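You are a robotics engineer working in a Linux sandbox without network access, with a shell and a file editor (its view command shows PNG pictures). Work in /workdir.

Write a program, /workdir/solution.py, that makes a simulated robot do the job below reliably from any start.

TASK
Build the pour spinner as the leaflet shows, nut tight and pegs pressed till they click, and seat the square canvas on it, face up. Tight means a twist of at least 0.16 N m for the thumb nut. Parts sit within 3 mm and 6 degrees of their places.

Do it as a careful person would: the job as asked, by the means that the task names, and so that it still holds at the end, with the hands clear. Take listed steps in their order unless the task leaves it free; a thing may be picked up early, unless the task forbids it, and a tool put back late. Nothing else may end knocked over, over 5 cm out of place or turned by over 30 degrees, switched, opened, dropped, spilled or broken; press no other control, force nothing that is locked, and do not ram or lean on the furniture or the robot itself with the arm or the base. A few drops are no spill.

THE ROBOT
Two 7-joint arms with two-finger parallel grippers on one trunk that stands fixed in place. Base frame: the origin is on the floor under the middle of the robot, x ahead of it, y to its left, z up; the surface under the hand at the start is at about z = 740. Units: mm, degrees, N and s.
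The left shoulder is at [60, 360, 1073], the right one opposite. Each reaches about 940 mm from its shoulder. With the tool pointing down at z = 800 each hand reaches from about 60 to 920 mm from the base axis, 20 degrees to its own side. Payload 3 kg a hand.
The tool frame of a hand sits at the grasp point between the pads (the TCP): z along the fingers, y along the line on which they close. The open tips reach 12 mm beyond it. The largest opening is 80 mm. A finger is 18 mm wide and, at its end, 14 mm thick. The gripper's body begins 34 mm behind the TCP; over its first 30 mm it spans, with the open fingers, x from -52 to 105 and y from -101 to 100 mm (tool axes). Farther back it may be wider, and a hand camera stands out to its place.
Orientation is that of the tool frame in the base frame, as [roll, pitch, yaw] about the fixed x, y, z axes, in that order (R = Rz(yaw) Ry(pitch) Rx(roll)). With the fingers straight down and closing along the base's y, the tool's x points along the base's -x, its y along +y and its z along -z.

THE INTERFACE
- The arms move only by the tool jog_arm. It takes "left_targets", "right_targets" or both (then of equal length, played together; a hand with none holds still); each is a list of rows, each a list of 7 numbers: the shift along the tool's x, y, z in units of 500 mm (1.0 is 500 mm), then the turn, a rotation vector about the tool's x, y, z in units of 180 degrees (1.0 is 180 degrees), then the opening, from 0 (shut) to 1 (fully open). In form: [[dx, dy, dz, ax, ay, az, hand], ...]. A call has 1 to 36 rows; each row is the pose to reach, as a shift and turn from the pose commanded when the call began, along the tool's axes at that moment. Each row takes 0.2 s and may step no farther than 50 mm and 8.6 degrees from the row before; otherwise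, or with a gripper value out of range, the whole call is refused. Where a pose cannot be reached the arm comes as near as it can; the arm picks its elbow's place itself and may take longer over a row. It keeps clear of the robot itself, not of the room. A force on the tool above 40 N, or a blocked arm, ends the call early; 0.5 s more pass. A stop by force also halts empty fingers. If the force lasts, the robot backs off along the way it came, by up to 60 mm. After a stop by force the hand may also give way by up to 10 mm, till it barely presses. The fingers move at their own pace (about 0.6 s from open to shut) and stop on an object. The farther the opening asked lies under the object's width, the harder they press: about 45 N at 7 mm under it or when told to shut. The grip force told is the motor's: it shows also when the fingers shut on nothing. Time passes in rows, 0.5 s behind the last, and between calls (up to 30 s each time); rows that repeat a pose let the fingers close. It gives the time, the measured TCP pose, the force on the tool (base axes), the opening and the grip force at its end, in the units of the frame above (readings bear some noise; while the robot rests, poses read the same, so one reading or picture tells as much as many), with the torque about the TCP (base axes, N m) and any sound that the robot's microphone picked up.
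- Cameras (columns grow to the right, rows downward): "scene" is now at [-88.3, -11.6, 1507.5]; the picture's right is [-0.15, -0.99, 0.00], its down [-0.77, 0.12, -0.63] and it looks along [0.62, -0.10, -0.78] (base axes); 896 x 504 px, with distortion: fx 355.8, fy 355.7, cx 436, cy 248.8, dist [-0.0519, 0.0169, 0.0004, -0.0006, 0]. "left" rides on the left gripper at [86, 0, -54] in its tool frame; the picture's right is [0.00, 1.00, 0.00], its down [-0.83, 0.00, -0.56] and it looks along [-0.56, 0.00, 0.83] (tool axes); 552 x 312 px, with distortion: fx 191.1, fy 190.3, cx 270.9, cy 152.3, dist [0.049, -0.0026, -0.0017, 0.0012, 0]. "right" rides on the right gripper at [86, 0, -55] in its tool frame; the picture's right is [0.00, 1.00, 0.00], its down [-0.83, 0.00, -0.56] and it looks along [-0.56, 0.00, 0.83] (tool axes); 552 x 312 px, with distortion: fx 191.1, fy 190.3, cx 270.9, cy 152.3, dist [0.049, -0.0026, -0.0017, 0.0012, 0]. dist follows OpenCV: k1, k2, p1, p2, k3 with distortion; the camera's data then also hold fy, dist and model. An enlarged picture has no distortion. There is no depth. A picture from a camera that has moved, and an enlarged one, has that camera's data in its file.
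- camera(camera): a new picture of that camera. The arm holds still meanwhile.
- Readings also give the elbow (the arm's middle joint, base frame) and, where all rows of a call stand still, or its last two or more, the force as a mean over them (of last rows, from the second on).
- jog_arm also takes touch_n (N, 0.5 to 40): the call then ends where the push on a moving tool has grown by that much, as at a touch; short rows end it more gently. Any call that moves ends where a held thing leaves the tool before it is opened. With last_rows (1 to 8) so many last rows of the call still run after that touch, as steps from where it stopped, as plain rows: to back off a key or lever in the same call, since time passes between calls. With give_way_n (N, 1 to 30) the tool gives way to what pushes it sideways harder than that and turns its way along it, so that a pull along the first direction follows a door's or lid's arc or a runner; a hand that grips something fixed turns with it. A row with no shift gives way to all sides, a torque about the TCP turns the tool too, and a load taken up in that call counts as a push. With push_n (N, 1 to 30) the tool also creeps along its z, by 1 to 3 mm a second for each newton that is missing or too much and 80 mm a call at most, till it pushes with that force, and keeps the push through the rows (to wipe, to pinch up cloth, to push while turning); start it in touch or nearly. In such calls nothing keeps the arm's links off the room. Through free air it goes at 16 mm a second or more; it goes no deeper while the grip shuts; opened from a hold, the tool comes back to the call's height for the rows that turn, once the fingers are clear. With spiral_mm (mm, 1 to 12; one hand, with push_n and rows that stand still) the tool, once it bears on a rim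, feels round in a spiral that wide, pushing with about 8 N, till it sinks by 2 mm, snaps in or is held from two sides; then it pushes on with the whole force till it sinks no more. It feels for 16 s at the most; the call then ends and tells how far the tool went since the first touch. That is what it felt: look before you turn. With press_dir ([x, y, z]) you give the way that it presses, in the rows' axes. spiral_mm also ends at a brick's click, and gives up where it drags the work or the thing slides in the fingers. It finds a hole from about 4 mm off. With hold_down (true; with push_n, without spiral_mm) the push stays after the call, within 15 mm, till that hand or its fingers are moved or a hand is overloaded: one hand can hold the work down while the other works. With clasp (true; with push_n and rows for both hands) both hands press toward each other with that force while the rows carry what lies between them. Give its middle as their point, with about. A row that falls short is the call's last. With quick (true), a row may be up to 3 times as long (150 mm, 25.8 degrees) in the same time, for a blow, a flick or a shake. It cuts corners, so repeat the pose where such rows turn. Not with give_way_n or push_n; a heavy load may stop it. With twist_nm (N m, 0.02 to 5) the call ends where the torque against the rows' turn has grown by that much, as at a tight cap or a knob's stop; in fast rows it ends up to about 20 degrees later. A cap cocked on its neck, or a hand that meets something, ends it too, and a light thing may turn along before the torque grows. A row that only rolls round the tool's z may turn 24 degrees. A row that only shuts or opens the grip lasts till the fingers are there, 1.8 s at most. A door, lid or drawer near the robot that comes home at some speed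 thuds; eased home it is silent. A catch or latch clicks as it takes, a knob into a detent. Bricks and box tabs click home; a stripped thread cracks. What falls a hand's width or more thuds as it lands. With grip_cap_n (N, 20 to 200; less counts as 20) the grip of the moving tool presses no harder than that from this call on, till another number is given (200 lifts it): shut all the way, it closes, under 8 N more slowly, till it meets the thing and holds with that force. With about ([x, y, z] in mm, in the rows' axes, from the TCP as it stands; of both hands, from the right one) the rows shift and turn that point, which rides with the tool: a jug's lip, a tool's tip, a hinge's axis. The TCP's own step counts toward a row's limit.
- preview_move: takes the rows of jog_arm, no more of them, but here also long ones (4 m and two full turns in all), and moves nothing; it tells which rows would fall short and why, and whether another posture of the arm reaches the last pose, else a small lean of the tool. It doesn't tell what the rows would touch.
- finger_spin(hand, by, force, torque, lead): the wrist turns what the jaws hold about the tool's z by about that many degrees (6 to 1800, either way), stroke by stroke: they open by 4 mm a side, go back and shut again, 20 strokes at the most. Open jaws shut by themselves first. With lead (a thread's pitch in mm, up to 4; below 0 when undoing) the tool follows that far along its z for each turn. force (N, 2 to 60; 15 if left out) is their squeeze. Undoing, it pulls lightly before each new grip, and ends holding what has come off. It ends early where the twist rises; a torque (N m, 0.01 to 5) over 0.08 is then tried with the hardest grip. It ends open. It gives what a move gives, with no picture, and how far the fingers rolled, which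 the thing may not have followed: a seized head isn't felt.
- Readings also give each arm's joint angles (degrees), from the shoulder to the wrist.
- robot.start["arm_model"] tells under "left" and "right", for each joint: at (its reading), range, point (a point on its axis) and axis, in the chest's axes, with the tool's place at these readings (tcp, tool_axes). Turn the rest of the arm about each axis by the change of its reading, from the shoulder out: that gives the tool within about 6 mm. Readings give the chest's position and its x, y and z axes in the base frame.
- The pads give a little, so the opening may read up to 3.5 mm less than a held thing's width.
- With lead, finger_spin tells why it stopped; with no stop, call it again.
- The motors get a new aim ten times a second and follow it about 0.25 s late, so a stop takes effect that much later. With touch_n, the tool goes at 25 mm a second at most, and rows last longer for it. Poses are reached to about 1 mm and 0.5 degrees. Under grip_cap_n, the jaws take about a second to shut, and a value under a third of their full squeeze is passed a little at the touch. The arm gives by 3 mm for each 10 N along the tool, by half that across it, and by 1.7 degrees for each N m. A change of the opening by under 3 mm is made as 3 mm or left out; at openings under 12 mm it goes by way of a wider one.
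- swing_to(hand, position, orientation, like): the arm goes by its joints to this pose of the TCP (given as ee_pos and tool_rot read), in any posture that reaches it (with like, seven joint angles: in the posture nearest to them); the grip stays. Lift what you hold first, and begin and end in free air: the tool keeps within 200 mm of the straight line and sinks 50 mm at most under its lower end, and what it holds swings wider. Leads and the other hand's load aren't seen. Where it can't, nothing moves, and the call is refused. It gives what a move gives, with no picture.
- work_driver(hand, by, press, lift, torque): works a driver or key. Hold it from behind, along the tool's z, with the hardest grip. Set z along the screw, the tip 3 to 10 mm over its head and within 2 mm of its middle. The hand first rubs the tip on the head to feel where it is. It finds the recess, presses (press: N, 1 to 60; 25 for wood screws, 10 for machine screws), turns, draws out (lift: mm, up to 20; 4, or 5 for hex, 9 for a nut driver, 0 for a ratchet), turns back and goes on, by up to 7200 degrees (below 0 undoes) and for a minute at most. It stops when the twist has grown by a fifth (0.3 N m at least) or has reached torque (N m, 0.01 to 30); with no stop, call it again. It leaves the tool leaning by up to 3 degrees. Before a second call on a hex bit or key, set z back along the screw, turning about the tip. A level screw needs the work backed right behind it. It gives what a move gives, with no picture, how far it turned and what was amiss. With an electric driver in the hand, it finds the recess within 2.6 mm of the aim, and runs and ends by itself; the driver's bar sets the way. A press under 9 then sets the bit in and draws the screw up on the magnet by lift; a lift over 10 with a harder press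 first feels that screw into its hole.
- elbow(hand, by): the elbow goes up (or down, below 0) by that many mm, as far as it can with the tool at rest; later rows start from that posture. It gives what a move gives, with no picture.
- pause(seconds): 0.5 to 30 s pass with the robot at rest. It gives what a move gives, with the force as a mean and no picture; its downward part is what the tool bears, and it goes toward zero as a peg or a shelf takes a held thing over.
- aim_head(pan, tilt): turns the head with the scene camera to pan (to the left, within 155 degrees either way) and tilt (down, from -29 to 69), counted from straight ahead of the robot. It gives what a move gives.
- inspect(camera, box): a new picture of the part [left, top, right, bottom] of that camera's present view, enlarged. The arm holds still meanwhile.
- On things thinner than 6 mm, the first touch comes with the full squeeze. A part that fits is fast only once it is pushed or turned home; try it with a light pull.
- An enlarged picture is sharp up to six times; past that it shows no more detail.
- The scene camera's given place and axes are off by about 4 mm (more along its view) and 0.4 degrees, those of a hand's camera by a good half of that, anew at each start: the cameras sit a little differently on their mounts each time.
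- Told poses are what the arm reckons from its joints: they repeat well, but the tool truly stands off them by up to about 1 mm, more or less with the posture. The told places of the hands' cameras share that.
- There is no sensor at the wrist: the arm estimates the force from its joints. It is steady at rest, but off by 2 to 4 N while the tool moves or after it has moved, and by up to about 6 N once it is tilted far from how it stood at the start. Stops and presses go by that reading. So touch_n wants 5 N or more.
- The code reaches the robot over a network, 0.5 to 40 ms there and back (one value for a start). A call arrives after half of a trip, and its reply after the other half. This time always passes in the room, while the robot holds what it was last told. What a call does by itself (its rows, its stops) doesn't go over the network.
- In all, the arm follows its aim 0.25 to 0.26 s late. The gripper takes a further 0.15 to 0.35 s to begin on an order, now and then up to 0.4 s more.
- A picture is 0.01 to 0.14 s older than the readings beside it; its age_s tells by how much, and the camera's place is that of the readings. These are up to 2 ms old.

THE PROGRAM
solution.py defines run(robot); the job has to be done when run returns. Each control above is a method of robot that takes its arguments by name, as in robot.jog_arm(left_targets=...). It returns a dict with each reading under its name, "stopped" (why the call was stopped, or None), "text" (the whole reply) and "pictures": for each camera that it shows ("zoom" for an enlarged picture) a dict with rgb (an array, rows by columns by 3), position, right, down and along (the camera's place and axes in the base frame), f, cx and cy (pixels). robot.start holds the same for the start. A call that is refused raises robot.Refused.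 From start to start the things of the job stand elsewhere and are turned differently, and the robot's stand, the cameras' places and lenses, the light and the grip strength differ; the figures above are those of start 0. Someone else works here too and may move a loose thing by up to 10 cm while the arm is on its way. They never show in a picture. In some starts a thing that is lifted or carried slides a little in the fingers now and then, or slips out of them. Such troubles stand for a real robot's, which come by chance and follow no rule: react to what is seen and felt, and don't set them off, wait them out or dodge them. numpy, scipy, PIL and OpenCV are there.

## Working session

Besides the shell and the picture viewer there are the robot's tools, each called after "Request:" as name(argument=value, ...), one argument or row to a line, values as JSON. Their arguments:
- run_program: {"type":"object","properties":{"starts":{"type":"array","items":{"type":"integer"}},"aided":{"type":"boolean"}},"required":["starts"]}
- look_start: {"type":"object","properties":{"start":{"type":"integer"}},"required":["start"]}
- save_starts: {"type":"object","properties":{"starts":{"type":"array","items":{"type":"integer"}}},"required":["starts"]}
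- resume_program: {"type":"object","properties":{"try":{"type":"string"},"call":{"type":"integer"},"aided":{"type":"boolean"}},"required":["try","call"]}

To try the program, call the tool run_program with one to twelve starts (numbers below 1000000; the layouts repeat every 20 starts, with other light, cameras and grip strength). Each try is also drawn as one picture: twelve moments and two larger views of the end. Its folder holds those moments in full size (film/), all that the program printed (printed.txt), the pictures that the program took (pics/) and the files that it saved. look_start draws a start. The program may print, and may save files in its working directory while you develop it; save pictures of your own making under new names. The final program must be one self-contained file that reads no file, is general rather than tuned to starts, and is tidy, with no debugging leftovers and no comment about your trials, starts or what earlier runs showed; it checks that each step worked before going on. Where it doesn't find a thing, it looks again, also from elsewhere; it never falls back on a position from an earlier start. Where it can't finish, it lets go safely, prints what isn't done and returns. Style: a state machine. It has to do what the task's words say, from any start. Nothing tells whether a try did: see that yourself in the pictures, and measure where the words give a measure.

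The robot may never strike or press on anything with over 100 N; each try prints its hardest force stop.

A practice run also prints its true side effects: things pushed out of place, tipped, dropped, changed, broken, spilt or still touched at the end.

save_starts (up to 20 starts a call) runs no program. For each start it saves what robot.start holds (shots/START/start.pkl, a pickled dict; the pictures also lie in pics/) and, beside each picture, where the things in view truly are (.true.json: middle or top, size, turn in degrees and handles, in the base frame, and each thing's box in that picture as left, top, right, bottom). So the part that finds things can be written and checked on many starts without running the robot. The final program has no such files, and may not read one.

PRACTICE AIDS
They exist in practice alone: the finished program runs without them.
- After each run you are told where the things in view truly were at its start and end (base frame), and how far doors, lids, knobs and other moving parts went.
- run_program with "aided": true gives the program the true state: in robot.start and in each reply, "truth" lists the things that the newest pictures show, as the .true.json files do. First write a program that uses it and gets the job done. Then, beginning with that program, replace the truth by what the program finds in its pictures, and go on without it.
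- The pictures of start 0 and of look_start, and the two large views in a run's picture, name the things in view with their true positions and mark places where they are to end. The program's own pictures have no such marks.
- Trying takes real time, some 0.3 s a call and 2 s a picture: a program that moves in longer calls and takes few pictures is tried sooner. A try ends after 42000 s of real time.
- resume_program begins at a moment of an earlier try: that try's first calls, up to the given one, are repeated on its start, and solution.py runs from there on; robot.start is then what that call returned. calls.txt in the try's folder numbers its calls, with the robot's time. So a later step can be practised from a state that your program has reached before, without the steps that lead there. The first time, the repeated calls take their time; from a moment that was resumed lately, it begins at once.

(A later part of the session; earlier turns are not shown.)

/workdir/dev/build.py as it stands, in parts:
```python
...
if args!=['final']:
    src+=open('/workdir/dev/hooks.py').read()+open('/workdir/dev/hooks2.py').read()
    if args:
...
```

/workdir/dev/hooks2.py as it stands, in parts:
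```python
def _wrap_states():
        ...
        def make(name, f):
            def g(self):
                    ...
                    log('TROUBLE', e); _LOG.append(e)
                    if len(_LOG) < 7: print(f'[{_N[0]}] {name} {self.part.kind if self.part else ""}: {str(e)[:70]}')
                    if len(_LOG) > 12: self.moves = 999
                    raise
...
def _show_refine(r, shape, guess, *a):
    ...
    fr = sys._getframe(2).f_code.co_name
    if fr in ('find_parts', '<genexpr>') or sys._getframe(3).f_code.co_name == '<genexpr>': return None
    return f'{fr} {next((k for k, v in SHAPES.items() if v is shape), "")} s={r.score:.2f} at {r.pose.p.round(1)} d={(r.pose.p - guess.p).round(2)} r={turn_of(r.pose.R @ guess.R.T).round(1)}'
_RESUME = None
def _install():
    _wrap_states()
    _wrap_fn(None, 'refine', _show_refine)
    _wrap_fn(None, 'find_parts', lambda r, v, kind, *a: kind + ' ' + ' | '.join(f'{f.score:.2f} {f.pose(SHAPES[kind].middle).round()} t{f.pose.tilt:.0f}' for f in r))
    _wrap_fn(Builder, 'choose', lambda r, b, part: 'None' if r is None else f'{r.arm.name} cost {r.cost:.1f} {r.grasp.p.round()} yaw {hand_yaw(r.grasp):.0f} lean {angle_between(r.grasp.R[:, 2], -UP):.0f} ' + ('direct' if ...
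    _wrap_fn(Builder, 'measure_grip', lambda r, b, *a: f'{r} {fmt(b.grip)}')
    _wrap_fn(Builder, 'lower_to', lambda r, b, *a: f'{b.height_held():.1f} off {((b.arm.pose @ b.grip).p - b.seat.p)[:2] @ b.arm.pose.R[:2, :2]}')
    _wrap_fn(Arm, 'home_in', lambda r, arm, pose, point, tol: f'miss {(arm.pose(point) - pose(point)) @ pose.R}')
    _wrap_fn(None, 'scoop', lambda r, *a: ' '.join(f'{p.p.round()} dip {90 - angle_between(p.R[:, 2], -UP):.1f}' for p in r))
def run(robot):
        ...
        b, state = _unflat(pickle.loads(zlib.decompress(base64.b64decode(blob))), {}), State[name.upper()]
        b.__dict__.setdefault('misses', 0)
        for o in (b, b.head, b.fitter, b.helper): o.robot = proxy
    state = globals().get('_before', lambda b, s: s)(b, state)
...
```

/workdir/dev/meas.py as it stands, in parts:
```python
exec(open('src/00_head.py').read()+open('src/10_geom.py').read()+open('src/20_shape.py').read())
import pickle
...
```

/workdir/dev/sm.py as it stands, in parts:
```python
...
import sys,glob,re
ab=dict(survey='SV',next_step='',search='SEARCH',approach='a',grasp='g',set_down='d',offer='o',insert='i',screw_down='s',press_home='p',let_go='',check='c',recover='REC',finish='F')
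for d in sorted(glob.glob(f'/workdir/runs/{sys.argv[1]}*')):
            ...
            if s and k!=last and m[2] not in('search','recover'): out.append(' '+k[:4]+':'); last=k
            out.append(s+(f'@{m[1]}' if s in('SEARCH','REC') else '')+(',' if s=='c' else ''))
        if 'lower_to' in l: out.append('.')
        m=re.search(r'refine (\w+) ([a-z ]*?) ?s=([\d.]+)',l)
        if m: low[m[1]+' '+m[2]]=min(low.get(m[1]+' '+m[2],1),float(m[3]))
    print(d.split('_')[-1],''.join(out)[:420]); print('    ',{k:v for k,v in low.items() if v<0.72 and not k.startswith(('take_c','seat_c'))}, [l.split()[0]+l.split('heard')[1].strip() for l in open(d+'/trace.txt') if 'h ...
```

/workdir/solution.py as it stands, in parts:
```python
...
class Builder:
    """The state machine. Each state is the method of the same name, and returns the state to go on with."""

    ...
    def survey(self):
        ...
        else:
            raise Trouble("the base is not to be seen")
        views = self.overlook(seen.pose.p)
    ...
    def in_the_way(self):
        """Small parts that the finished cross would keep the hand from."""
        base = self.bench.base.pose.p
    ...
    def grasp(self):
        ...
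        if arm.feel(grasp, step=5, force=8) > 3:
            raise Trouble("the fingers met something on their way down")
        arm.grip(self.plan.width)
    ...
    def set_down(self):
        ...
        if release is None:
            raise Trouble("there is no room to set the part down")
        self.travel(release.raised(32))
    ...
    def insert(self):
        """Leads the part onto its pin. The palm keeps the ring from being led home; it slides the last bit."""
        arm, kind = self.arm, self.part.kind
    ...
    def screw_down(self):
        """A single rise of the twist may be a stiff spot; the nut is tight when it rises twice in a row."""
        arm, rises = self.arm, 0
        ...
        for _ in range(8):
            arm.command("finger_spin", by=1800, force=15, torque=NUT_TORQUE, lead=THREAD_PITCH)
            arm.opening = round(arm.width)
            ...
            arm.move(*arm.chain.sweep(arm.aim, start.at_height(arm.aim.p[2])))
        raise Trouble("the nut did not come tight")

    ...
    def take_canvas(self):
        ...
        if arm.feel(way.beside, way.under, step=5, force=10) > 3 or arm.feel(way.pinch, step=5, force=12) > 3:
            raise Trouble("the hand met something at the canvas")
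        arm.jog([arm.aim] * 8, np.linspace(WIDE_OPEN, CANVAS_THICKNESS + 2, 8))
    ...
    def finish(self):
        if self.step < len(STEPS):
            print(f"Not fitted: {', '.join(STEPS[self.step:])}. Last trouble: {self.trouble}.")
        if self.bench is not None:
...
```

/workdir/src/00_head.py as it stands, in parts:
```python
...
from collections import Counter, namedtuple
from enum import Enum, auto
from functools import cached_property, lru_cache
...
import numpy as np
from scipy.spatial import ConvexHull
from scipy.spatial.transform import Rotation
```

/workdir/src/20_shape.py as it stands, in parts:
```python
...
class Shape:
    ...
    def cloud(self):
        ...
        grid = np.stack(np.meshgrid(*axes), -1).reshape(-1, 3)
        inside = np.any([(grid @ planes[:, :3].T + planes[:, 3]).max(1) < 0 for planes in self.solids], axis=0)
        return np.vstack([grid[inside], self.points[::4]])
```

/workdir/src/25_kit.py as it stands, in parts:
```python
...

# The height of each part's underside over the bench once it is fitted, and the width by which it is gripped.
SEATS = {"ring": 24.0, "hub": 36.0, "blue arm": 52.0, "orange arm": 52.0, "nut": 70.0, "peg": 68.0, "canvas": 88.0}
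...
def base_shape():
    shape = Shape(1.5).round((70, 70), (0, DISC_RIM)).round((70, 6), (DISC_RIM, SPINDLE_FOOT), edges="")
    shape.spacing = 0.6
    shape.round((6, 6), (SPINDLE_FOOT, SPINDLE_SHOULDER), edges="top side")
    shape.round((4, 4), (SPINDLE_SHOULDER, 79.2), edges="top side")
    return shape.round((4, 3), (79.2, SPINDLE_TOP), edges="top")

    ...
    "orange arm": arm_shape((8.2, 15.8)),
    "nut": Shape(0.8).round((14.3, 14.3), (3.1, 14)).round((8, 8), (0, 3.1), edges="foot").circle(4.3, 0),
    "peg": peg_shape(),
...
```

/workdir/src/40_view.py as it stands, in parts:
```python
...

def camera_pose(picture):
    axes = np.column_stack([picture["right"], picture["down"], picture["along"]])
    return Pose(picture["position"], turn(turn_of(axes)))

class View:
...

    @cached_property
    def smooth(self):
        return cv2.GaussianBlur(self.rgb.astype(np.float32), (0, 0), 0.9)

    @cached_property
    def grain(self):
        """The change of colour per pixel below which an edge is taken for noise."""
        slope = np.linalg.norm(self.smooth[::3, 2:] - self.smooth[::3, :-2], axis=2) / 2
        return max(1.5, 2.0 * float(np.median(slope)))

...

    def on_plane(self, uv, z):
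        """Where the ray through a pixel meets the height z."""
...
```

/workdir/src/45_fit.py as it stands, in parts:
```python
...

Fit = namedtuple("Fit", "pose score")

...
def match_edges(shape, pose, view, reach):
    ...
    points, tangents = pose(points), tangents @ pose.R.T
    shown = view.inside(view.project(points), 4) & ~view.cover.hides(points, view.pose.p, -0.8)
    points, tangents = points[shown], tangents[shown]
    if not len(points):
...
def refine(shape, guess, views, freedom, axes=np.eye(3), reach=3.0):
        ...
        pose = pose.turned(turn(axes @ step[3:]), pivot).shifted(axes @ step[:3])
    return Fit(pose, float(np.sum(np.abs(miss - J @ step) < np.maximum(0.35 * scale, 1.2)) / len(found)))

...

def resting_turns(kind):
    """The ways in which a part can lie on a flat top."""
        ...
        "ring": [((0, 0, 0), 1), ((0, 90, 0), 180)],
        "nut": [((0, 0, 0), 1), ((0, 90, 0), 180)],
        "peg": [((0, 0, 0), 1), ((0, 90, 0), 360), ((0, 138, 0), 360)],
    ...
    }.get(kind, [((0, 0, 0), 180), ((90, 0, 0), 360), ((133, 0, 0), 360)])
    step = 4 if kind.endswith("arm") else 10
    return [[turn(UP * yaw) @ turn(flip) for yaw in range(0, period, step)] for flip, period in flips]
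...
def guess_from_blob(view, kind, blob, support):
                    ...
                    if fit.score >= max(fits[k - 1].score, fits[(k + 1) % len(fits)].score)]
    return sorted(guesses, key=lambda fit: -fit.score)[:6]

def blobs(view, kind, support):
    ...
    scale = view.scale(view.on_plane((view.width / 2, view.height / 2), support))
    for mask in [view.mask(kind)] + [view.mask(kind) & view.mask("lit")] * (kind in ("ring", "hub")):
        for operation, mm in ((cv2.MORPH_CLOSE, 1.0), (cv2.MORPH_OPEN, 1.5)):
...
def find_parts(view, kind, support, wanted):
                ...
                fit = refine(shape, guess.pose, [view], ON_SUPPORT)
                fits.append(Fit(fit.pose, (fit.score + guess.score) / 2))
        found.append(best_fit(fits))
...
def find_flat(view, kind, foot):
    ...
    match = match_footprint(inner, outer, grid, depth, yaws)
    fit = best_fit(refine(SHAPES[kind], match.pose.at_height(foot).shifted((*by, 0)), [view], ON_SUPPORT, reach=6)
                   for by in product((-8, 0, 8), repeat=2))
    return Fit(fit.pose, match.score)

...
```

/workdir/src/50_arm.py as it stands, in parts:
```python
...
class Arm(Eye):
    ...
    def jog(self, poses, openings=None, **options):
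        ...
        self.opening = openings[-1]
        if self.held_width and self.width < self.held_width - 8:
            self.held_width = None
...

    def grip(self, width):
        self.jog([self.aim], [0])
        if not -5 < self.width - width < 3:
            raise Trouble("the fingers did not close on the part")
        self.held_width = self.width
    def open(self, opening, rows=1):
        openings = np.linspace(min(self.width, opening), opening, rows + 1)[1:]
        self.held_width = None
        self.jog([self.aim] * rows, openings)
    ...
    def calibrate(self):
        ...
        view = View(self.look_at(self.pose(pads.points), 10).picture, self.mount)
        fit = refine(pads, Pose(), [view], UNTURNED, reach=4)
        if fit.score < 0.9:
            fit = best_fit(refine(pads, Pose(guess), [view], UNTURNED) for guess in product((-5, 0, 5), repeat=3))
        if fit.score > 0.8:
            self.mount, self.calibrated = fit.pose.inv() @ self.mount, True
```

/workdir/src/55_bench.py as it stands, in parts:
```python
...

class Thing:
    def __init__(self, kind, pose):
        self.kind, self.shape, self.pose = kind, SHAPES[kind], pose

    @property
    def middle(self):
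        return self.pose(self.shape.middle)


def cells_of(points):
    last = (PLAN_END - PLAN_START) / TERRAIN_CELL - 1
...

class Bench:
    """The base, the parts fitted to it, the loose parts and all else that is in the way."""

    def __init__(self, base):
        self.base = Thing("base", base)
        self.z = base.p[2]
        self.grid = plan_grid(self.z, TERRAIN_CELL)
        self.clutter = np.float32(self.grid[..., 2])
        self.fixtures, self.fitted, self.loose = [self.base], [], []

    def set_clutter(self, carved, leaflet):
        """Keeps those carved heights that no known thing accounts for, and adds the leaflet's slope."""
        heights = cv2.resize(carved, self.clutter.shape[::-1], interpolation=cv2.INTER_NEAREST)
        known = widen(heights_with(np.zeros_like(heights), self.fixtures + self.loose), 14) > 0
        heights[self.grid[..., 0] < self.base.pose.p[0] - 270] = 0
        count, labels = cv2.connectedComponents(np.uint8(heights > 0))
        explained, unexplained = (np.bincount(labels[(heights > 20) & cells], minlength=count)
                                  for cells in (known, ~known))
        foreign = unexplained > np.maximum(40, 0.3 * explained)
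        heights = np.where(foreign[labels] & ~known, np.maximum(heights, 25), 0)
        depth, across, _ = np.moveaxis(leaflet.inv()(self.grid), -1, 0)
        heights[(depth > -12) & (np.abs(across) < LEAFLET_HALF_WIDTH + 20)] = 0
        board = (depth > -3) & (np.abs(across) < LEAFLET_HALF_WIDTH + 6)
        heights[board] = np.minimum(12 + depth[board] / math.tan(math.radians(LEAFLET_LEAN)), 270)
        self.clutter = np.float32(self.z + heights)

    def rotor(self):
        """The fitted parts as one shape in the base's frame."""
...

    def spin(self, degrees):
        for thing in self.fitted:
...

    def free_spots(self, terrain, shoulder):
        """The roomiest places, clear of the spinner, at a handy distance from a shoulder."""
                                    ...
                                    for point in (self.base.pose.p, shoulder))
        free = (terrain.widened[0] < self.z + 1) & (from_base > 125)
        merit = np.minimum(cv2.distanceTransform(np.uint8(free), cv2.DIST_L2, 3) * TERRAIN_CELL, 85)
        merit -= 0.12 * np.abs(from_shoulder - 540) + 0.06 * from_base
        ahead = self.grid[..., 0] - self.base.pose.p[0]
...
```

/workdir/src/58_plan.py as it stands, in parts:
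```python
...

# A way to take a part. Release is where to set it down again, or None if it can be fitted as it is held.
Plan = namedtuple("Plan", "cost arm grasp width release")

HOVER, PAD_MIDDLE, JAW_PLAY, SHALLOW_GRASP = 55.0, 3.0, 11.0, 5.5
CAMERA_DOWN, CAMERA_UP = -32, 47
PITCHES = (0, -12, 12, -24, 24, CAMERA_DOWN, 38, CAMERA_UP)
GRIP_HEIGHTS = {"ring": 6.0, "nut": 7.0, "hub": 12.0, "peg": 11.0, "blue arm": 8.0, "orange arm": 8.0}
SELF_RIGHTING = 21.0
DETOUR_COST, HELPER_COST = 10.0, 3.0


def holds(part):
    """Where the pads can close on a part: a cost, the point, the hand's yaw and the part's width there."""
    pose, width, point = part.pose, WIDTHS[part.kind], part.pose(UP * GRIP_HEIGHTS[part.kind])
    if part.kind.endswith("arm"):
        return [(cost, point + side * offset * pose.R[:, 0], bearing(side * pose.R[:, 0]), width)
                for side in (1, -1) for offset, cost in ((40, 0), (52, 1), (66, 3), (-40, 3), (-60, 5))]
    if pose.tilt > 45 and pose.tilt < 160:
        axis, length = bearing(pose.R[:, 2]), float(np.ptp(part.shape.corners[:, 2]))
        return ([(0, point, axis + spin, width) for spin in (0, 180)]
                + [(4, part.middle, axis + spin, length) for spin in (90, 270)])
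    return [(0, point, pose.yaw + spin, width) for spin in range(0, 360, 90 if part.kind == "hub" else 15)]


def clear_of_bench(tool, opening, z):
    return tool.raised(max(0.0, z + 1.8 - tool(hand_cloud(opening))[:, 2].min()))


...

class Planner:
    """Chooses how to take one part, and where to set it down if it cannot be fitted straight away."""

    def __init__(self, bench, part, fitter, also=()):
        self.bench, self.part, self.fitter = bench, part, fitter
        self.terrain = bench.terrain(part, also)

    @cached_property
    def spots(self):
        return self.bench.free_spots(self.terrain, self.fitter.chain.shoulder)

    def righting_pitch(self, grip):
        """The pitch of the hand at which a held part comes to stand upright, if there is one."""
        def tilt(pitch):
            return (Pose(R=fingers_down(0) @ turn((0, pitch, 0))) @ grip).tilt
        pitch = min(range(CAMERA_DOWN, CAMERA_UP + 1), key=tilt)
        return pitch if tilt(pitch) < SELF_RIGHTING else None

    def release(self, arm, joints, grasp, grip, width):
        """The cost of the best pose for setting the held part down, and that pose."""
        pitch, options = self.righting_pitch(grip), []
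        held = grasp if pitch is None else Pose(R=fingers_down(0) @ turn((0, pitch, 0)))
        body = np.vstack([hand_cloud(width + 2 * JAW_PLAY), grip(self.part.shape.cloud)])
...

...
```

```bash
cd /workdir && cp -r src dev/src_v1 && python3 - <<'EOF'
exec(open('dev/ed.py').read())
sub('00_head.py','from enum import','from contextlib import suppress\nfrom enum import')
sub('00_head.py','from scipy.spatial import ConvexHull','from scipy import ndimage\nfrom scipy.spatial import ConvexHull')
# kit
sub('25_kit.py','''    shape = Shape(1.5).round((70, 70), (0, DISC_RIM)).round((70, 6), (DISC_RIM, SPINDLE_FOOT), edges="")
''','''    shape = Shape(1.5).round((70, 70), (0, DISC_RIM))
    radii, heights = np.linspace(70, 6, 5), np.linspace(DISC_RIM, SPINDLE_FOOT, 5)
    for k in range(4):
        shape.round(radii[k:k + 2], heights[k:k + 2], edges="")
''')
sub('25_kit.py','.round((8, 8), (0, 3.1), edges="foot").circle(4.3, 0)','.round((10.8, 10.8), (0, 3.1), edges="foot").circle(4.3, 0)')
sub('20_shape.py','''    @cached_property
    def cloud(self):''','''    @cached_property
    def radius(self):
        return float(np.linalg.norm(self.corners - self.middle, axis=1).max())

    def contains(self, points, margin=0.0):
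        return np.any([(points @ planes[:, :3].T + planes[:, 3]).max(1) < margin for planes in self.solids], axis=0)

    @cached_property
    def cloud(self):''')
sub('20_shape.py','''        inside = np.any([(grid @ planes[:, :3].T + planes[:, 3]).max(1) < 0 for planes in self.solids], axis=0)
        return np.vstack([grid[inside], self.points[::4]])''','''        return np.vstack([grid[self.contains(grid)], self.points[::4]])''')
# view
sub('40_view.py','''    def on_plane(self''','''    def shows(self, kind, points):
        """Which of the points have the colour of a kind of thing in the picture."""
        uv = self.project(points)
        shown = self.inside(uv)
        columns, rows = np.round(uv * shown[:, None]).astype(int).T
        return shown & (self.mask(kind)[rows, columns] > 0)

    def sees(self, points):
        return self.inside(self.project(points), 4) & ~self.cover.hides(points, self.pose.p, -0.8)

    def on_plane(self''')
# fit
sub('45_fit.py','Fit = namedtuple("Fit", "pose score")','Fit = namedtuple("Fit", "pose score edges", defaults=[1])')
sub('45_fit.py','''    shown = view.inside(view.project(points), 4) & ~view.cover.hides(points, view.pose.p, -0.8)
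''','''    shown = view.sees(points)
''')
between('45_fit.py','    return Fit(pose, float(np.sum(np.abs(miss','def resting_turns','''    on_edge = np.abs(miss - J @ step) < np.maximum(0.35 * scale, 1.2)
    return Fit(pose, float(on_edge.sum() / len(found)), len(found))


def best_fit(fits):
    """Among fits that score alike, the one that accounts for more edges wins."""
    return max(fits, key=lambda fit: fit.score + 0.15 * math.log(fit.edges), default=Fit(None, 0.0))


def refine_any(shape, guesses, views, freedom, enough=1.0, **options):
    """The best fit from several guesses. One that scores enough ends the search."""
    fits = []
    for guess in guesses:
        fits.append(refine(shape, guess, views, freedom, **options))
        if fits[-1].score > enough:
            break
    return best_fit(fits)


def around(pose, spread):
    return [pose.shifted((*by, 0)) for by in product((0, -spread, spread), repeat=2)]


def colour_hits(view, kind, pose):
    """For each point of a part that is in sight, whether it shows in the part's colour."""
    points = pose(SHAPES[kind].cloud)
    points = points[view.sees(points)]
    return np.any([view.shows(kind, points + view.pose.R @ (*by, 0)) for by in product((-1.5, 1.5), repeat=2)], axis=0)


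def colour_share(view, kind, pose):
    hits = colour_hits(view, kind, pose)
    return float(hits.sum() / max(len(hits), 10))


''')
sub('45_fit.py','''"nut": [((0, 0, 0), 1), ((0, 90, 0), 180)],''','''"nut": [((0, 0, 0), 1), ((0, 90, 0), 360), ((0, 180, 0), 1)],''')
sub('45_fit.py','key=lambda fit: -fit.score)[:6]','key=lambda fit: -fit.score)[:8]')
sub('45_fit.py','fits.append(Fit(fit.pose, (fit.score + guess.score) / 2))','fits.append(fit._replace(score=(fit.score + guess.score) / 2))')
sub('45_fit.py','''    fit = best_fit(refine(SHAPES[kind], match.pose.at_height(foot).shifted((*by, 0)), [view], ON_SUPPORT, reach=6)
                   for by in product((-8, 0, 8), repeat=2))
''','''    fit = refine_any(SHAPES[kind], around(match.pose.at_height(foot), 8), [view], ON_SUPPORT, reach=6)
''')
sub('45_fit.py','''(kind in ("ring", "hub")):''','''(kind in GREY_KINDS):''')
sub('40_view.py','''

def camera_pose''','''GREY_KINDS = ("ring", "hub", "canvas")


def camera_pose''')
open('src/46_bulk.py','w').write('''
class Bulk:
    """Where, in a box of space, several pictures agree on a part's colour. It finds a part however it lies.

    A picture speaks against the cells through which it sees the bare bench, and says
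    nothing where it looks at the shape lookalikes.
    """

    def __init__(self, views, kind, lookalikes, low, high, cell):
        self.views, self.shape, self.low, self.cell = views, SHAPES[kind], low, cell
        self.grid = np.stack(np.meshgrid(*(np.arange(*ends, cell) for ends in zip(low, high)), indexing="ij"), -1)
        points = self.grid.reshape(-1, 3)
        votes = np.zeros(len(points))
        for view in views:
            eye, coloured = view.pose.p, view.shows(kind, points)
            if kind in GREY_KINDS:
                coloured &= view.shows("lit", points)
            hits = points[coloured]
            coloured[coloured] = view.sees(hits) & ~lookalikes.hides(3 * hits - 2 * eye, eye, -3)
            votes += coloured - 2.0 * view.shows("bench", points)
        self.votes = votes.reshape(self.grid.shape[:3])

    def clumps(self, possible):
        """The middles of the clumps that could be the part, the likeliest first."""
        agreed = self.votes >= 2
        agreed[agreed] = possible(self.grid[agreed])
        labels, _ = ndimage.label(agreed)
        labels, points, weights = labels[agreed], self.grid[agreed], (self.votes[agreed] - 1) ** 2
        totals = np.bincount(labels, weights, minlength=1)
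        return [np.average(points[labels == label], 0, weights[labels == label])
                for label in np.argsort(-totals) if totals[label] * self.cell ** 3 > 60 * self.shape.radius]

    def fillings(self, middle, count=300):
        """Poses near a point in which the part fills the bulk, the best first."""
        random, shape = np.random.default_rng(0), self.shape
        field = ndimage.gaussian_filter(self.votes.clip(-2, None), 1.0)
        points = random.choice(shape.cloud, 150) - shape.middle
        places, merits = np.tile(middle, (count, 1)), np.full(count, -math.inf)
        turns = Rotation.from_quat(random.normal(size=(count, 4))).as_matrix()
        for spread in np.geomspace(0.5, 0.02, 80):
            new_places = places + random.normal(size=(count, 3)) * spread * shape.radius / 2
            new_turns = Rotation.from_rotvec(random.normal(size=(count, 3)) * spread).as_matrix() @ turns
            cells = (points @ new_turns.transpose(0, 2, 1) + new_places[:, None] - self.low) / self.cell
            new_merits = ndimage.map_coordinates(field, np.moveaxis(cells, -1, 0), order=1, cval=-2).mean(1)
            better = new_merits > merits
            places[better], turns[better], merits[better] = new_places[better], new_turns[better], new_merits[better]
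        return [Pose(places[k] - turns[k] @ shape.middle, turns[k]) for k in np.argsort(-merits)]

    def fit(self, middle):
        fit = refine_any(self.shape, self.fillings(middle)[:40], self.views, ANYWHERE, reach=2 * self.cell)
        return refine_any(self.shape, around(fit.pose, 2 * self.cell), self.views, ANYWHERE)

''')
# arm
sub('50_arm.py','''        if self.held_width and self.width < self.held_width - 8:''','''        if self.held_width and (self.width < self.held_width - 8 or "left the tool" in (self.stopped or "")):''')
sub('50_arm.py','''        fit = refine(pads, Pose(), [view], UNTURNED, reach=4)
        if fit.score < 0.9:
            fit = best_fit(refine(pads, Pose(guess), [view], UNTURNED) for guess in product((-5, 0, 5), repeat=3))
''','''        fit = refine_any(pads, map(Pose, product((0, -5, 5), repeat=3)), [view], UNTURNED, enough=0.9)
''')
sub('50_arm.py','''    def grip(self, width):
        self.jog([self.aim], [0])
        if not -5 < self.width - width < 3:
''','''    def grip(self, narrowest, widest):
        self.jog([self.aim], [0])
        if not narrowest < self.width < widest:
''')
# bench
sub('55_bench.py','''class Thing:
    def __init__(self, kind, pose):
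        self.kind, self.shape, self.pose = kind, SHAPES[kind], pose
''','''class Thing:
    """A stray part lies askew or in a tight place, and has to be laid out in the open before it is fitted."""

    def __init__(self, kind, pose, stray=False):
        self.kind, self.shape, self.pose, self.stray = kind, SHAPES[kind], pose, stray

    @property
    def corners(self):
        return self.pose(self.shape.corners)
''')
sub('55_bench.py','''def cells_of(''','''def shape_of(things, frame=Pose()):
    """Several things as one shape in a frame."""
    shape = Shape()
    for thing in things:
        shape.add(thing.shape, frame.inv() @ thing.pose)
    return shape


def cells_of(''')
between('55_bench.py','class Bench:','        heights = cv2.resize(carved','''class Bench:
    """The base, the parts fitted to it, the loose parts and all else that is in the way."""

    def __init__(self, base):
        self.base, self.rest, self.leaflet = Thing("base", base), None, None
        self.z = base.p[2]
        self.grid = plan_grid(self.z, TERRAIN_CELL)
        self.clutter = np.float32(self.grid[..., 2])
        self.fitted, self.loose = [], []

    @property
    def fixtures(self):
        return [thing for thing in (self.base, self.rest) if thing]

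    @property
    def cross(self):
        return [thing for thing in self.fitted if thing.kind in ARMS]

    def stock(self, kind):
        return [thing for thing in self.loose if thing.kind == kind]

    def set_clutter(self, carved):
        """Keeps those carved heights that no known thing accounts for, and adds the leaflet's slope."""
''')
sub('55_bench.py','np.moveaxis(leaflet.inv()(self.grid), -1, 0)','np.moveaxis(self.leaflet.pose.inv()(self.grid), -1, 0)')
between('55_bench.py','    def rotor(self):','    def spin(','''    def lookalikes(self, kind):
        """The known things that a picture could mistake for a loose part of a kind."""
        alike = [thing for thing in self.fitted if thing.kind == kind or {thing.kind, kind} <= set(GREY_KINDS)]
        return shape_of([self.leaflet] + alike + self.stock("canvas") * (kind in ("ring", "hub")))

    def vacant(self, points):
        """Which of the points no known thing takes up."""
        taken = shape_of(self.fixtures + self.fitted + self.loose).contains(points, 2)
        return ~taken & (points[:, 2] > self.z) & ~self.leaflet.shape.contains(self.leaflet.pose.inv()(points), 8)

    def move_base(self, place):
        by = (place - self.base.pose.p) * (1, 1, 0)
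        for thing in [self.base] + self.fitted:
            thing.pose = thing.pose.shifted(by)

''')
sub('25_kit.py','''# The height of each part's underside''','''ARMS = ("blue arm", "orange arm")

# The height of each part's underside''')
sub('45_fit.py','4 if kind.endswith("arm") else 10','4 if kind in ARMS else 10')
EOF
```

```text
(no output)
```

```bash
cd /workdir && python3 - <<'EOF'
exec(open('dev/ed.py').read())
between('58_plan.py','# A way to take a part.','def clear_of_bench','''# A way to take a part. Release is where to set it down again, or None if it can be fitted as it is held.
Plan = namedtuple("Plan", "cost arm grasp width release")
Stroke = namedtuple("Stroke", "cost arm start end")

HOVER, PAD_MIDDLE, FINGERTIP, JAW_PLAY, SHALLOW_GRASP = 55.0, 3.0, 12.0, 11.0, 5.5
CAMERA_DOWN, CAMERA_UP = -32, 47
PITCHES = [(0, pitch, 0) for pitch in (0, -12, 12, -24, 24, CAMERA_DOWN, 38, CAMERA_UP)]
ROLLS = [(roll, 0, 0) for roll in (-14, 14, -24, 24)]
GRIP_HEIGHTS = {"ring": 6.0, "nut": 7.0, "hub": 12.0, "peg": 11.0, "blue arm": 8.0, "orange arm": 8.0}
SELF_RIGHTING, ARM_ROLL = 21.0, 58.0
DETOUR_COST, HELPER_COST = 10.0, 3.0


def holds(part):
    """Where the pads can close on a part: a cost, the point and the hand's yaw."""
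    pose, point = part.pose, part.pose(UP * GRIP_HEIGHTS[part.kind])
    if part.kind in ARMS:
        return [(cost, point + side * offset * pose.R[:, 0], bearing(side * pose.R[:, 0]))
                for side in (1, -1) for offset, cost in ((40, 0), (52, 1), (66, 3), (-40, 3), (-60, 5))]
    if 45 < pose.tilt < 155:
        ways = ((0, point, 0), (0, point, 180), (4, part.middle, 90), (4, part.middle, 270))
        return [(cost + abs(skew) / 8, place, bearing(pose.R[:, 2]) + spin + skew)
                for cost, place, spin in ways for skew in ((0, -22, 22) if part.stray else (0,))]
    return [(0, point, pose.yaw + spin) for spin in range(0, 360, 90 if part.kind == "hub" else 15)]


''')
between('58_plan.py','class Planner:',None,'''class Planner:
    """Chooses how to take or push one part, and where to set it down if it cannot be fitted straight away."""

    def __init__(self, bench, part, fitter, also=()):
        self.bench, self.part, self.fitter = bench, part, fitter
        self.terrain = bench.terrain(part, also)

    @cached_property
    def spots(self):
        return self.bench.free_spots(self.terrain, self.fitter.chain.shoulder)

    def righting(self, grip):
        """The lean of the hand that stands a held part up, or lays an upturned one on its side, or None.

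        It comes with the angle that is left for the part to fall through.
        """
        def tilt(lean):
            return (Pose(R=fingers_down(0) @ turn(lean)) @ grip).tilt

        if self.part.kind in ARMS and self.part.pose.tilt > 60:
            return min((tilt(lean), lean) for lean in ((-ARM_ROLL, 0, 0), (ARM_ROLL, 0, 0)))
        for goal in (0, 90) if self.part.pose.tilt > 120 else (0,):
            off, pitch = min((abs(tilt((0, pitch, 0)) - goal), pitch) for pitch in range(CAMERA_DOWN, CAMERA_UP + 1))
            if off < SELF_RIGHTING:
                return off, (0, pitch, 0)
        return None

    def release(self, arm, joints, grasp, grip, width):
        """The cost of the best pose for setting the held part down, and that pose."""
        righting, options = self.righting(grip), []
        held = Pose(R=fingers_down(0) @ turn(righting[1])) if righting else grasp
        body = np.vstack([hand_cloud(width + 2 * JAW_PLAY), grip(self.part.shape.cloud)])
        for spin in range(0, 360, 20):
            tool = held.turned(turn(UP * spin))
            part = tool @ grip
            foot = vec(*part(self.part.shape.middle)[:2], part(self.part.shape.corners)[:, 2].min() - 0.3)
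            tool = clear_of_bench(tool.shifted(-foot), width, 0)
            for rank, spot in enumerate(self.spots):
                pose = tool.shifted(spot)
                cost = 0.4 * rank + self.terrain.crowding(pose(body)) + twist_cost(arm, grasp, pose)
                if part.tilt > 45:
                    off = wrap(bearing(part.R[:, 2]) - bearing(self.fitter.chain.shoulder - spot))
                    cost += max(0.0, abs(off) - 40) / 10
                options.append((cost, pose))
        best = cheapest(options, lambda option: (option[0] + reach_cost(arm, joints, option[1], self.terrain)[0],
                                                 option[1]))
        return best or (math.inf, None)

    def grasps(self):
        """The poses in which the hand has room to take the part: a cost, the pose, its lean and the width."""
        corners = self.part.corners
        floor = max(self.bench.z, corners[:, 2].min()) if self.part.stray else self.bench.z
        for (cost, point, yaw), lean in product(holds(self.part), PITCHES + ROLLS * self.part.stray):
            R, width = fingers_down(yaw) @ turn(lean), round(np.ptp(corners @ heading(yaw + 90)))
            deep = clear_of_bench(Pose(point - PAD_MIDDLE * R[:, 2], R), width + JAW_PLAY, floor)
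            crowding, rise = min((self.terrain.crowding(deep.raised(rise)(hand_cloud(width + JAW_PLAY))) + rise, rise)
                                 for rise in (0, SHALLOW_GRASP))
            if crowding < math.inf and deep.p[2] + rise < corners[:, 2].max() + 8:
                yield cost + crowding + abs(lean[0]) / 4, deep.raised(rise), norm(lean), width

    def plan(self, arms, shift=False):
        """The best plan, or None. With shift, the part is set down elsewhere in any case."""
        options, tilt = [], self.part.pose.tilt
        for (cost, grasp, lean, width), arm in product(self.grasps(), arms):
            cost += twist_cost(arm, arm.aim, grasp) + HELPER_COST * (arm is not self.fitter)
            direct = tilt < 4 and lean == 0 and arm is self.fitter and not shift
            righting = tilt > 45 and self.righting(grasp.inv() @ self.part.pose)
            if righting:
                cost += max(0.0, righting[0] - 11) / 6
            elif not direct:
                cost += DETOUR_COST + lean / 20
            options.append((cost, arm, grasp, width, direct))
        return cheapest(options, self.finish)

    def finish(self, option):
        cost, arm, grasp, width, direct = option
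        strain, joints = reach_cost(arm, arm.joints, grasp, self.terrain)
        if direct or joints is None:
            return Plan(cost + strain, arm, grasp, width, None)
        further, release = self.release(arm, joints, grasp, grasp.inv() @ self.part.pose, width)
        return Plan(cost + strain + max(0.0, further - 2), arm, grasp, width, release)

    def pushes(self, way, length):
        """The poses from which the shut fingers have room to push the part along a way, each with a cost."""
        middle, corners, hand = self.part.middle, self.part.corners, hand_cloud(0)
        top, across = corners[:, 2].max(), np.cross(UP, way)
        for yaw, lean in product(range(0, 360, 30), PITCHES + ROLLS):
            R = fingers_down(bearing(way) + yaw) @ turn(lean)
            start = clear_of_bench(Pose(middle - FINGERTIP / 2 * R[:, 2], R), 0, corners[:, 2].min() + 1)
            points = start(hand)
            in_lane = np.abs((points - middle) @ across) < np.ptp(corners @ across) / 2 + 2
            front = (points[in_lane & (points[:, 2] < top + 1)] @ way).max(initial=middle @ way)
            start = start.shifted(way * ((corners @ way).min() - front - 4))
            rise = max(0.0, *(self.terrain.lift(start.shifted(way * along)(hand), 2) + 1.5
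                              for along in np.linspace(0, length + 4, 4)))
            if start(UP * FINGERTIP)[2] + rise < top - 4:
                yield rise / 3 + norm(lean) / 20 + abs(wrap(yaw, 90)) / 20, start.raised(rise)

    def stroke(self, arms, ways, length):
        """The best push, along one of the ways, that brings the part toward open bench; or None."""
        ground, room, options = self.bench.ground(self.part), self.bench.room(self.terrain), []
        for way in ways:
            if all(ground.lift(self.part.corners + way * along, 0) < 5 for along in np.linspace(12, length, 4)):
                cramped = (80 - min(80, room[tuple(cells_of(np.array([self.part.middle + way * length]))[0])])) / 5
                options += [Stroke(cramped + cost + twist_cost(arm, arm.aim, start), arm, start,
                                   start.shifted(way * (length + 4)))
                            for (cost, start), arm in product(self.pushes(way, length), arms)]
        return cheapest(options, lambda stroke: stroke._replace(cost=stroke.cost + sum(
            reach_cost(stroke.arm, stroke.arm.joints, pose, self.terrain)[0] for pose in (stroke.start, stroke.end))))


# The canvas is pinched at its -x edge, with one finger under it. Hold is the hand's pose in the canvas's frame.
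# The hand goes from beside that edge to where its lower finger is under it, and on to where it pinches.
Scoop = namedtuple("Scoop", "cost arm canvas hold beside under pinch", defaults=[None] * 3)


def edge_hold(along, flip):
    axes = np.array([[0.0, 0, 1], [1, 0, 0], [0, 1, 0]]) @ turn(UP * flip)
    return Pose((11 - CANVAS_HALF, along, CANVAS_THICKNESS / 2), axes)


def edges_of(canvas, arm):
    """The canvas's frame for each of its edges, with a cost. The handiest edge is on the arm's own side."""
    frames = [canvas @ level((0, 0, 0), spin) for spin in range(0, 360, 90)]
    return [(abs(wrap(frame.yaw + 80 * np.sign(arm.chain.shoulder[1]))) / 15, frame) for frame in frames]


def plan_scoop(options, support, terrain):
    """The best of several ways to take the canvas off the points support, or to lay it on them.

    The hand is too deep to lie level with the canvas. So it dips as far as it has to,
    and the pinched canvas is tipped up about the far end of its support.
    """
    def finish(scoop):
        def dipped(pose, about, opening, sideways):
            hands = (pose.turned(turn(angle * canvas.R[:, 1]), canvas(about)) for angle in np.arange(3, 45, 0.5))
            return next((hand for hand in hands if all(
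                terrain.lift(hand.shifted(by)(hand_cloud(opening)), 2) < -2.5 for by in (0, sideways))), None)

        arm, canvas, gap = scoop.arm, scoop.canvas, 4.0
        flat, back = canvas @ scoop.hold, -32 * canvas.R[:, 0]
        pivot = min(CANVAS_HALF, canvas.inv()(support)[:, 0].max())
        under = dipped(flat.shifted(canvas.R[:, 2] * ((WIDE_OPEN - CANVAS_THICKNESS) / 2 - gap)),
                       (5 - CANVAS_HALF, 0, -gap), WIDE_OPEN, back)
        pinch = under and dipped(flat, (pivot, 0, 0), CANVAS_THICKNESS, 0)
        if pinch is None:
            return scoop._replace(cost=math.inf)
        strain = max(reach_cost(arm, arm.joints, pose, terrain)[0] for pose in (under.shifted(back), pinch))
        return scoop._replace(cost=scoop.cost + strain, beside=under.shifted(back), under=under, pinch=pinch)

    best = cheapest(options, finish)
    if best is None:
        raise Trouble("there is no room for the hand at the canvas")
    return best

''')
between('55_bench.py','    def spin(','    def free_spots','''    def rides(self, thing):
        """Whether a loose part lies up on the spinner."""
        offset = thing.middle - self.base.pose.p
        return thing.kind != "canvas" and offset[2] > SPINDLE_FOOT + 4 and norm(offset[:2]) < STUD_REACH + 15

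    def spin(self, degrees):
        riders = [thing for thing in self.loose if self.rides(thing) and thing.middle[2] > self.z + SEATS["peg"]]
        for thing in self.fitted + riders:
            thing.pose = thing.pose.turned(turn(UP * degrees), self.base.pose.p)

    def terrain(self, without=None, also=()):
        things = [thing for thing in self.fixtures + self.fitted + self.loose if thing is not without]
        return Terrain(heights_with(self.clutter, things + list(also)))

    def ground(self, without):
        """The terrain less the cross and the canvas, under which a small part passes."""
        low = [thing for thing in self.loose if thing is not without and thing.kind != "canvas"]
        return Terrain(heights_with(self.clutter, self.fixtures + low))

    def room(self, terrain):
        """Over each cell, how far it is to the nearest thing; below zero within a thing."""
        free = terrain.widened[0] < self.z + 1
        return TERRAIN_CELL * (ndimage.distance_transform_edt(free) - ndimage.distance_transform_edt(~free))

''')
sub('55_bench.py','''        free = (terrain.widened[0] < self.z + 1) & (from_base > 125)
        merit = np.minimum(cv2.distanceTransform(np.uint8(free), cv2.DIST_L2, 3) * TERRAIN_CELL, 85)
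''','''        merit = np.minimum(self.room(terrain), from_base - 125).clip(None, 85)
''')
EOF
cat > src/65_work.py <<'EOF'

# ------------------------------------------------------------------ moving about and measuring

STEPS = ("ring", "hub", "blue arm", "orange arm", "nut", "peg", "peg", "peg", "peg", "canvas")
FASTENERS = ("nut", "peg")

# The hand's yaw for fitting each part, which lays the cross out as the leaflet shows it.
FITTING_YAWS = {"ring": 45, "hub": 45, "blue arm": -45, "orange arm": 45, "nut": 135}


def convincing(kind, fit):
    return fit.score > (0.7 if kind in ("hub", "canvas") else 0.75)


def overhead(point):
    """The hand's pose for a picture of something large from above."""
    return Pose(point + (-25, 0, 130), fingers_down(0) @ turn((0, 15, 0)))


class Worker:
    """The robot at its bench. The right arm fits the parts, the left one fetches what the right cannot take.

    Only one arm works at a time. Part is the thing being worked on, grip its pose in the
    tool frame and seat the pose in which it belongs.
    """

    def __init__(self, robot):
        self.robot = robot
        self.head, self.fitter, self.helper = Head(robot), Arm(robot, "right"), Arm(robot, "left")
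        self.arms, self.arm = (self.fitter, self.helper), self.fitter
        self.bench = self.part = self.grip = self.seat = None
        self.step = 0
        self.empty_places = []

    def travel(self, goal, opening=None):
        """Takes the working arm to a pose, over all that stands on the bench."""
        arm = self.arm
        arm.opening = arm.opening if opening is None else min(opening, WIDE_OPEN)
        body = hand_cloud(round(max(arm.width, arm.opening)))
        if arm.held_width:
            body = np.vstack([body, self.grip(self.part.shape.cloud)])
        terrain = self.bench.terrain(self.part if arm.held_width else None)
        path = arm.chain.sweep(arm.aim, goal, 22 if arm.held_width else 36)
        needed = vec(*(pose.p[2] + max(0.0, terrain.lift(pose(body), 22) + 14) for pose in path))
        needed = np.max([needed, np.append(needed[1:], 0), np.append(0, needed[:-1])], axis=0)
        heights = np.minimum(np.maximum.accumulate(needed), np.maximum.accumulate(needed[::-1])[::-1])
        arm.move(*map(Pose.at_height, path, heights), goal, step=28 if arm.held_width else 45)
        arm.settle()

    def park(self):
        self.travel(self.arm.parking)
        self.arm.straighten()

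    def use(self, arm):
        if arm is not self.arm:
            self.park()
            self.arm = arm

    def withdraw(self, height=HOVER):
        self.arm.move(self.arm.aim.raised(height), step=20)

    def ease_up(self, height):
        """Lifts a part that may be caught on something. Tells whether it came free."""
        return self.arm.feel(self.arm.aim.raised(height), step=2.5, force=9) < 3

    def swing(self, degrees):
        """Leads the cross round with the hand."""
        axis, start = self.bench.base.pose.p, self.arm.aim
        angles = np.linspace(0, degrees, 2 + int(abs(degrees) / 1.5))
        self.arm.follow([start.turned(turn(UP * angle), axis) for angle in angles[1:]], 4)
        self.bench.spin(degrees)

    def turn_cross(self, degrees):
        """Sets the fingers astride an arm of the cross and turns it."""
        self.use(self.fitter)
        arm, axis = self.arm, self.bench.base.pose.p
        easy = arm.chain.easy_yaw(axis) - degrees / 2
        yaw = easy + wrap(self.bench.cross[0].pose.yaw - easy, 180)
        astride = Pose(axis + UP * SEATS["nut"] - 55 * heading(yaw), fingers_down(yaw))
        self.travel(astride.raised(35), WIDTHS["blue arm"] + JAW_PLAY)
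        if arm.feel(astride, step=4) > 3:
            raise Trouble("the fingers met something at the cross")
        arm.jog([arm.aim] * 4, WIDTHS["blue arm"] + np.linspace(JAW_PLAY, 2.5, 4))
        self.swing(degrees)
        arm.settle()
        self.withdraw()

    def drift(self):
        """How far the fitted parts have turned from where the leaflet shows them."""
        return next((wrap(thing.pose.yaw - FITTING_YAWS[kind], period) for kind, period in (("blue arm", 180), ("hub", 90))
                     for thing in self.bench.fitted if thing.kind == kind), 0)

    def free_seats(self, kind):
        """Where a part of a kind can go, turned as the hand is to hold it."""
        axis, drift = self.bench.base.pose.p + UP * SEATS[kind], self.drift()
        if kind == "canvas":
            return [level(axis, 90 + wrap(drift, 90))]
        if kind != "peg":
            return [level(axis, FITTING_YAWS[kind] + (kind != "nut") * drift)]
        studs = [level(axis + STUD_REACH * heading(yaw + drift), wrap(yaw + drift - 90, 180) + 90)
                 for yaw in (45, 135, 225, 315)]
        return [stud for stud in studs if all(norm(stud.p - thing.pose.p) > 20 for thing in self.bench.fitted)]

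    def holding_at(self, height):
        """The hand's pose that holds the part square over its seat, with its underside at a height over the bench."""
        tool = self.seat.at_height(self.bench.z + height) @ self.grip.inv()
        spin = wrap(self.seat.yaw - hand_yaw(tool))
        if self.part.kind in ("hub", *ARMS):
            spin = 90 * round(spin / 90)
        return tool.turned(turn(UP * spin), self.seat.p)

    def height_held(self):
        return (self.arm.pose @ self.grip).p[2] - self.bench.z

    def lower_to(self, height):
        """Lowers the held part till its underside is at a height or it meets something."""
        self.arm.feel(self.arm.aim.raised(height - self.height_held()), step=2.5)
        self.part.pose = self.arm.pose @ self.grip

    # -------------------------------------------------------------- looking

    def look_at(self, points, margin):
        """An enlarged picture by the working hand, which knows what the fitted parts hide."""
        view = self.arm.look_at(points, margin)
        view.cover.add(shape_of(self.bench.fitted), Pose(), edges=False)
        return view

    def look_round(self, point, radius):
        """Enlarged pictures of a place from all the sides that the nearer hand can get to."""
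        self.use(min(self.arms, key=lambda arm: norm(arm.chain.shoulder - point) + 200 * (arm is self.helper)))
        arm, terrain, views = self.arm, self.bench.terrain(), []
        for yaw in arm.chain.easy_yaw(point) + vec(-135, -65, 0, 65, 135):
            pose = Pose(point + UP * (60 + radius) - 0.7 * radius * heading(yaw), fingers_down(yaw))
            pose = pose.raised(max(0.0, terrain.lift(pose(hand_cloud(WIDE_OPEN)), 22) + 14))
            if reach_cost(arm, arm.joints, pose, terrain)[1] is not None:
                self.travel(pose, WIDE_OPEN)
                views.append(self.look_at(point + radius * vec(*product((-0.7, 0.7), repeat=3)), 35))
        return views

    def vantages(self, base):
        """High places from which the hands overlook the bench."""
        places = ((self.helper, -120, 330, 0), (self.helper, 40, 260, -60), (self.fitter, -60, -250, 0),
                  (self.fitter, -20, 0, 20))
        for arm, ahead, left, yaw in places:
            out = (base + (ahead, left, 0) - arm.chain.shoulder) * (1, 1, 0)
            place = arm.chain.shoulder + unit(out) * min(norm(out), 680)
            yield arm, Pose(place, fingers_down(yaw) @ turn((0, 20, 0))).at_height(base[2] + 320)

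    def overlook(self, base):
        """From parking: wide pictures by both hands. The fitter stays over the base."""
        views = []
        for arm, pose in self.vantages(base):
            if arm is not self.arm:
                self.arm.move(self.arm.parking)
                self.arm = arm
            arm.opening = WIDE_OPEN / 2
            arm.move(pose)
            arm.settle()
            if not arm.calibrated:
                arm.calibrate()
            views.append(arm.look_wide())
        return views

    def work_area(self):
        corners = [self.bench.base.pose.p + (ahead, left, 0) for ahead in (-380, 200) for left in (-430, 380)]
        return self.head.look_at(np.array(corners), 0)

    def worth_a_look(self, place):
        return all(norm((place - empty)[:2]) > 15 for empty in self.empty_places)

    def take_stock(self, views):
        """Lists the parts on the bare bench anew; later pictures make up for what the first does not show."""
        bench, loose = self.bench, self.bench.stock("canvas")
        for kind, count in Counter(STEPS[self.step:-1]).items():
            found, lookalikes = [], bench.lookalikes(kind)
            for view in views:
                def wanted(place, eye=view.pose.p):
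                    return (place[0] < bench.base.pose.p[0] + 200 and self.worth_a_look(place)
                            and not lookalikes.hides(place[None], eye)[0])

                for fit in find_parts(view, kind, bench.z, wanted) if len(found) < count else []:
                    thing = Thing(kind, fit.pose)
                    if all(norm(thing.middle - other.middle) > 18 for other in found):
                        found.append(thing)
            loose += found[:count]
        bench.loose = loose

    def locate(self, part, view):
        """The exact pose of a part that should lie on the bare bench under the hand, or None."""
        seen = find_parts(view, part.kind, self.bench.z, lambda place: norm(place - part.middle) < 25)
        guesses = [fit.pose for fit in seen] + around(part.pose, 6)
        fit = refine_any(part.shape, guesses, [view], ON_SUPPORT, reach=4)
        return fit.pose if fit.score > 0.66 and colour_share(view, part.kind, fit.pose) > 0.75 else None

    def measure_base(self):
        base, views = self.bench.base, []
        pose = base.pose
        for yaw in (0, 90):
            self.travel(Pose(pose.p + UP * 130, fingers_down(yaw)))
            views.append(self.look_at(pose(base.shape.corners), 10))
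            pose = refine(base.shape, pose, views, ROUND_ON_SUPPORT, reach=6).pose
            views.append(self.look_at(pose([UP * 60, UP * SPINDLE_TOP]), 12))
        fit = refine(base.shape, pose, views, UNTURNED)
        if fit.score < 0.5:
            raise Trouble("the base does not show clearly")
        return fit.pose.p

    def measure_cross(self, views):
        """Follows the fitted parts round, as far as they have turned on the spindle.

        Their edges tell the turn but for quarter turns, which their colours decide.
        """
        fitted, axis = self.bench.fitted, self.bench.base.pose
        rotor = shape_of(fitted, axis)

        def likeness(yaw):
            return sum(np.sum(2 * colour_hits(view, thing.kind, thing.pose.turned(turn(UP * yaw), axis.p)) - 1)
                       for view, thing in product(views, fitted) if thing.kind not in GREY_KINDS) - abs(wrap(yaw)) / 6

        guesses = [level(axis.p, yaw) for yaw in sorted(range(-44, 45, 4), key=abs)]
        fit = refine_any(rotor, guesses, views, ON_PIN, enough=0.6, reach=4)
        yaw = max((fit.pose.yaw + quarter for quarter in (0, 90, -90, 180)), key=likeness)
        fit = refine(rotor, level(fit.pose.p, yaw), views, ON_PIN)
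        if fit.score < 0.45:
            raise Trouble("the spinner does not show clearly")
        self.bench.spin(fit.pose.yaw)

    def look_at_cross(self):
        view = self.arm.look_at(shape_of(self.bench.fitted).corners, 25)
        if self.arm.held_width:
            view.cover.add(self.part.shape, self.arm.pose @ self.grip, edges=False)
        self.measure_cross([view])

    def measure_spinner(self):
        """With an empty hand: sees whether the base has been shifted, and how the cross is turned."""
        self.use(self.fitter)
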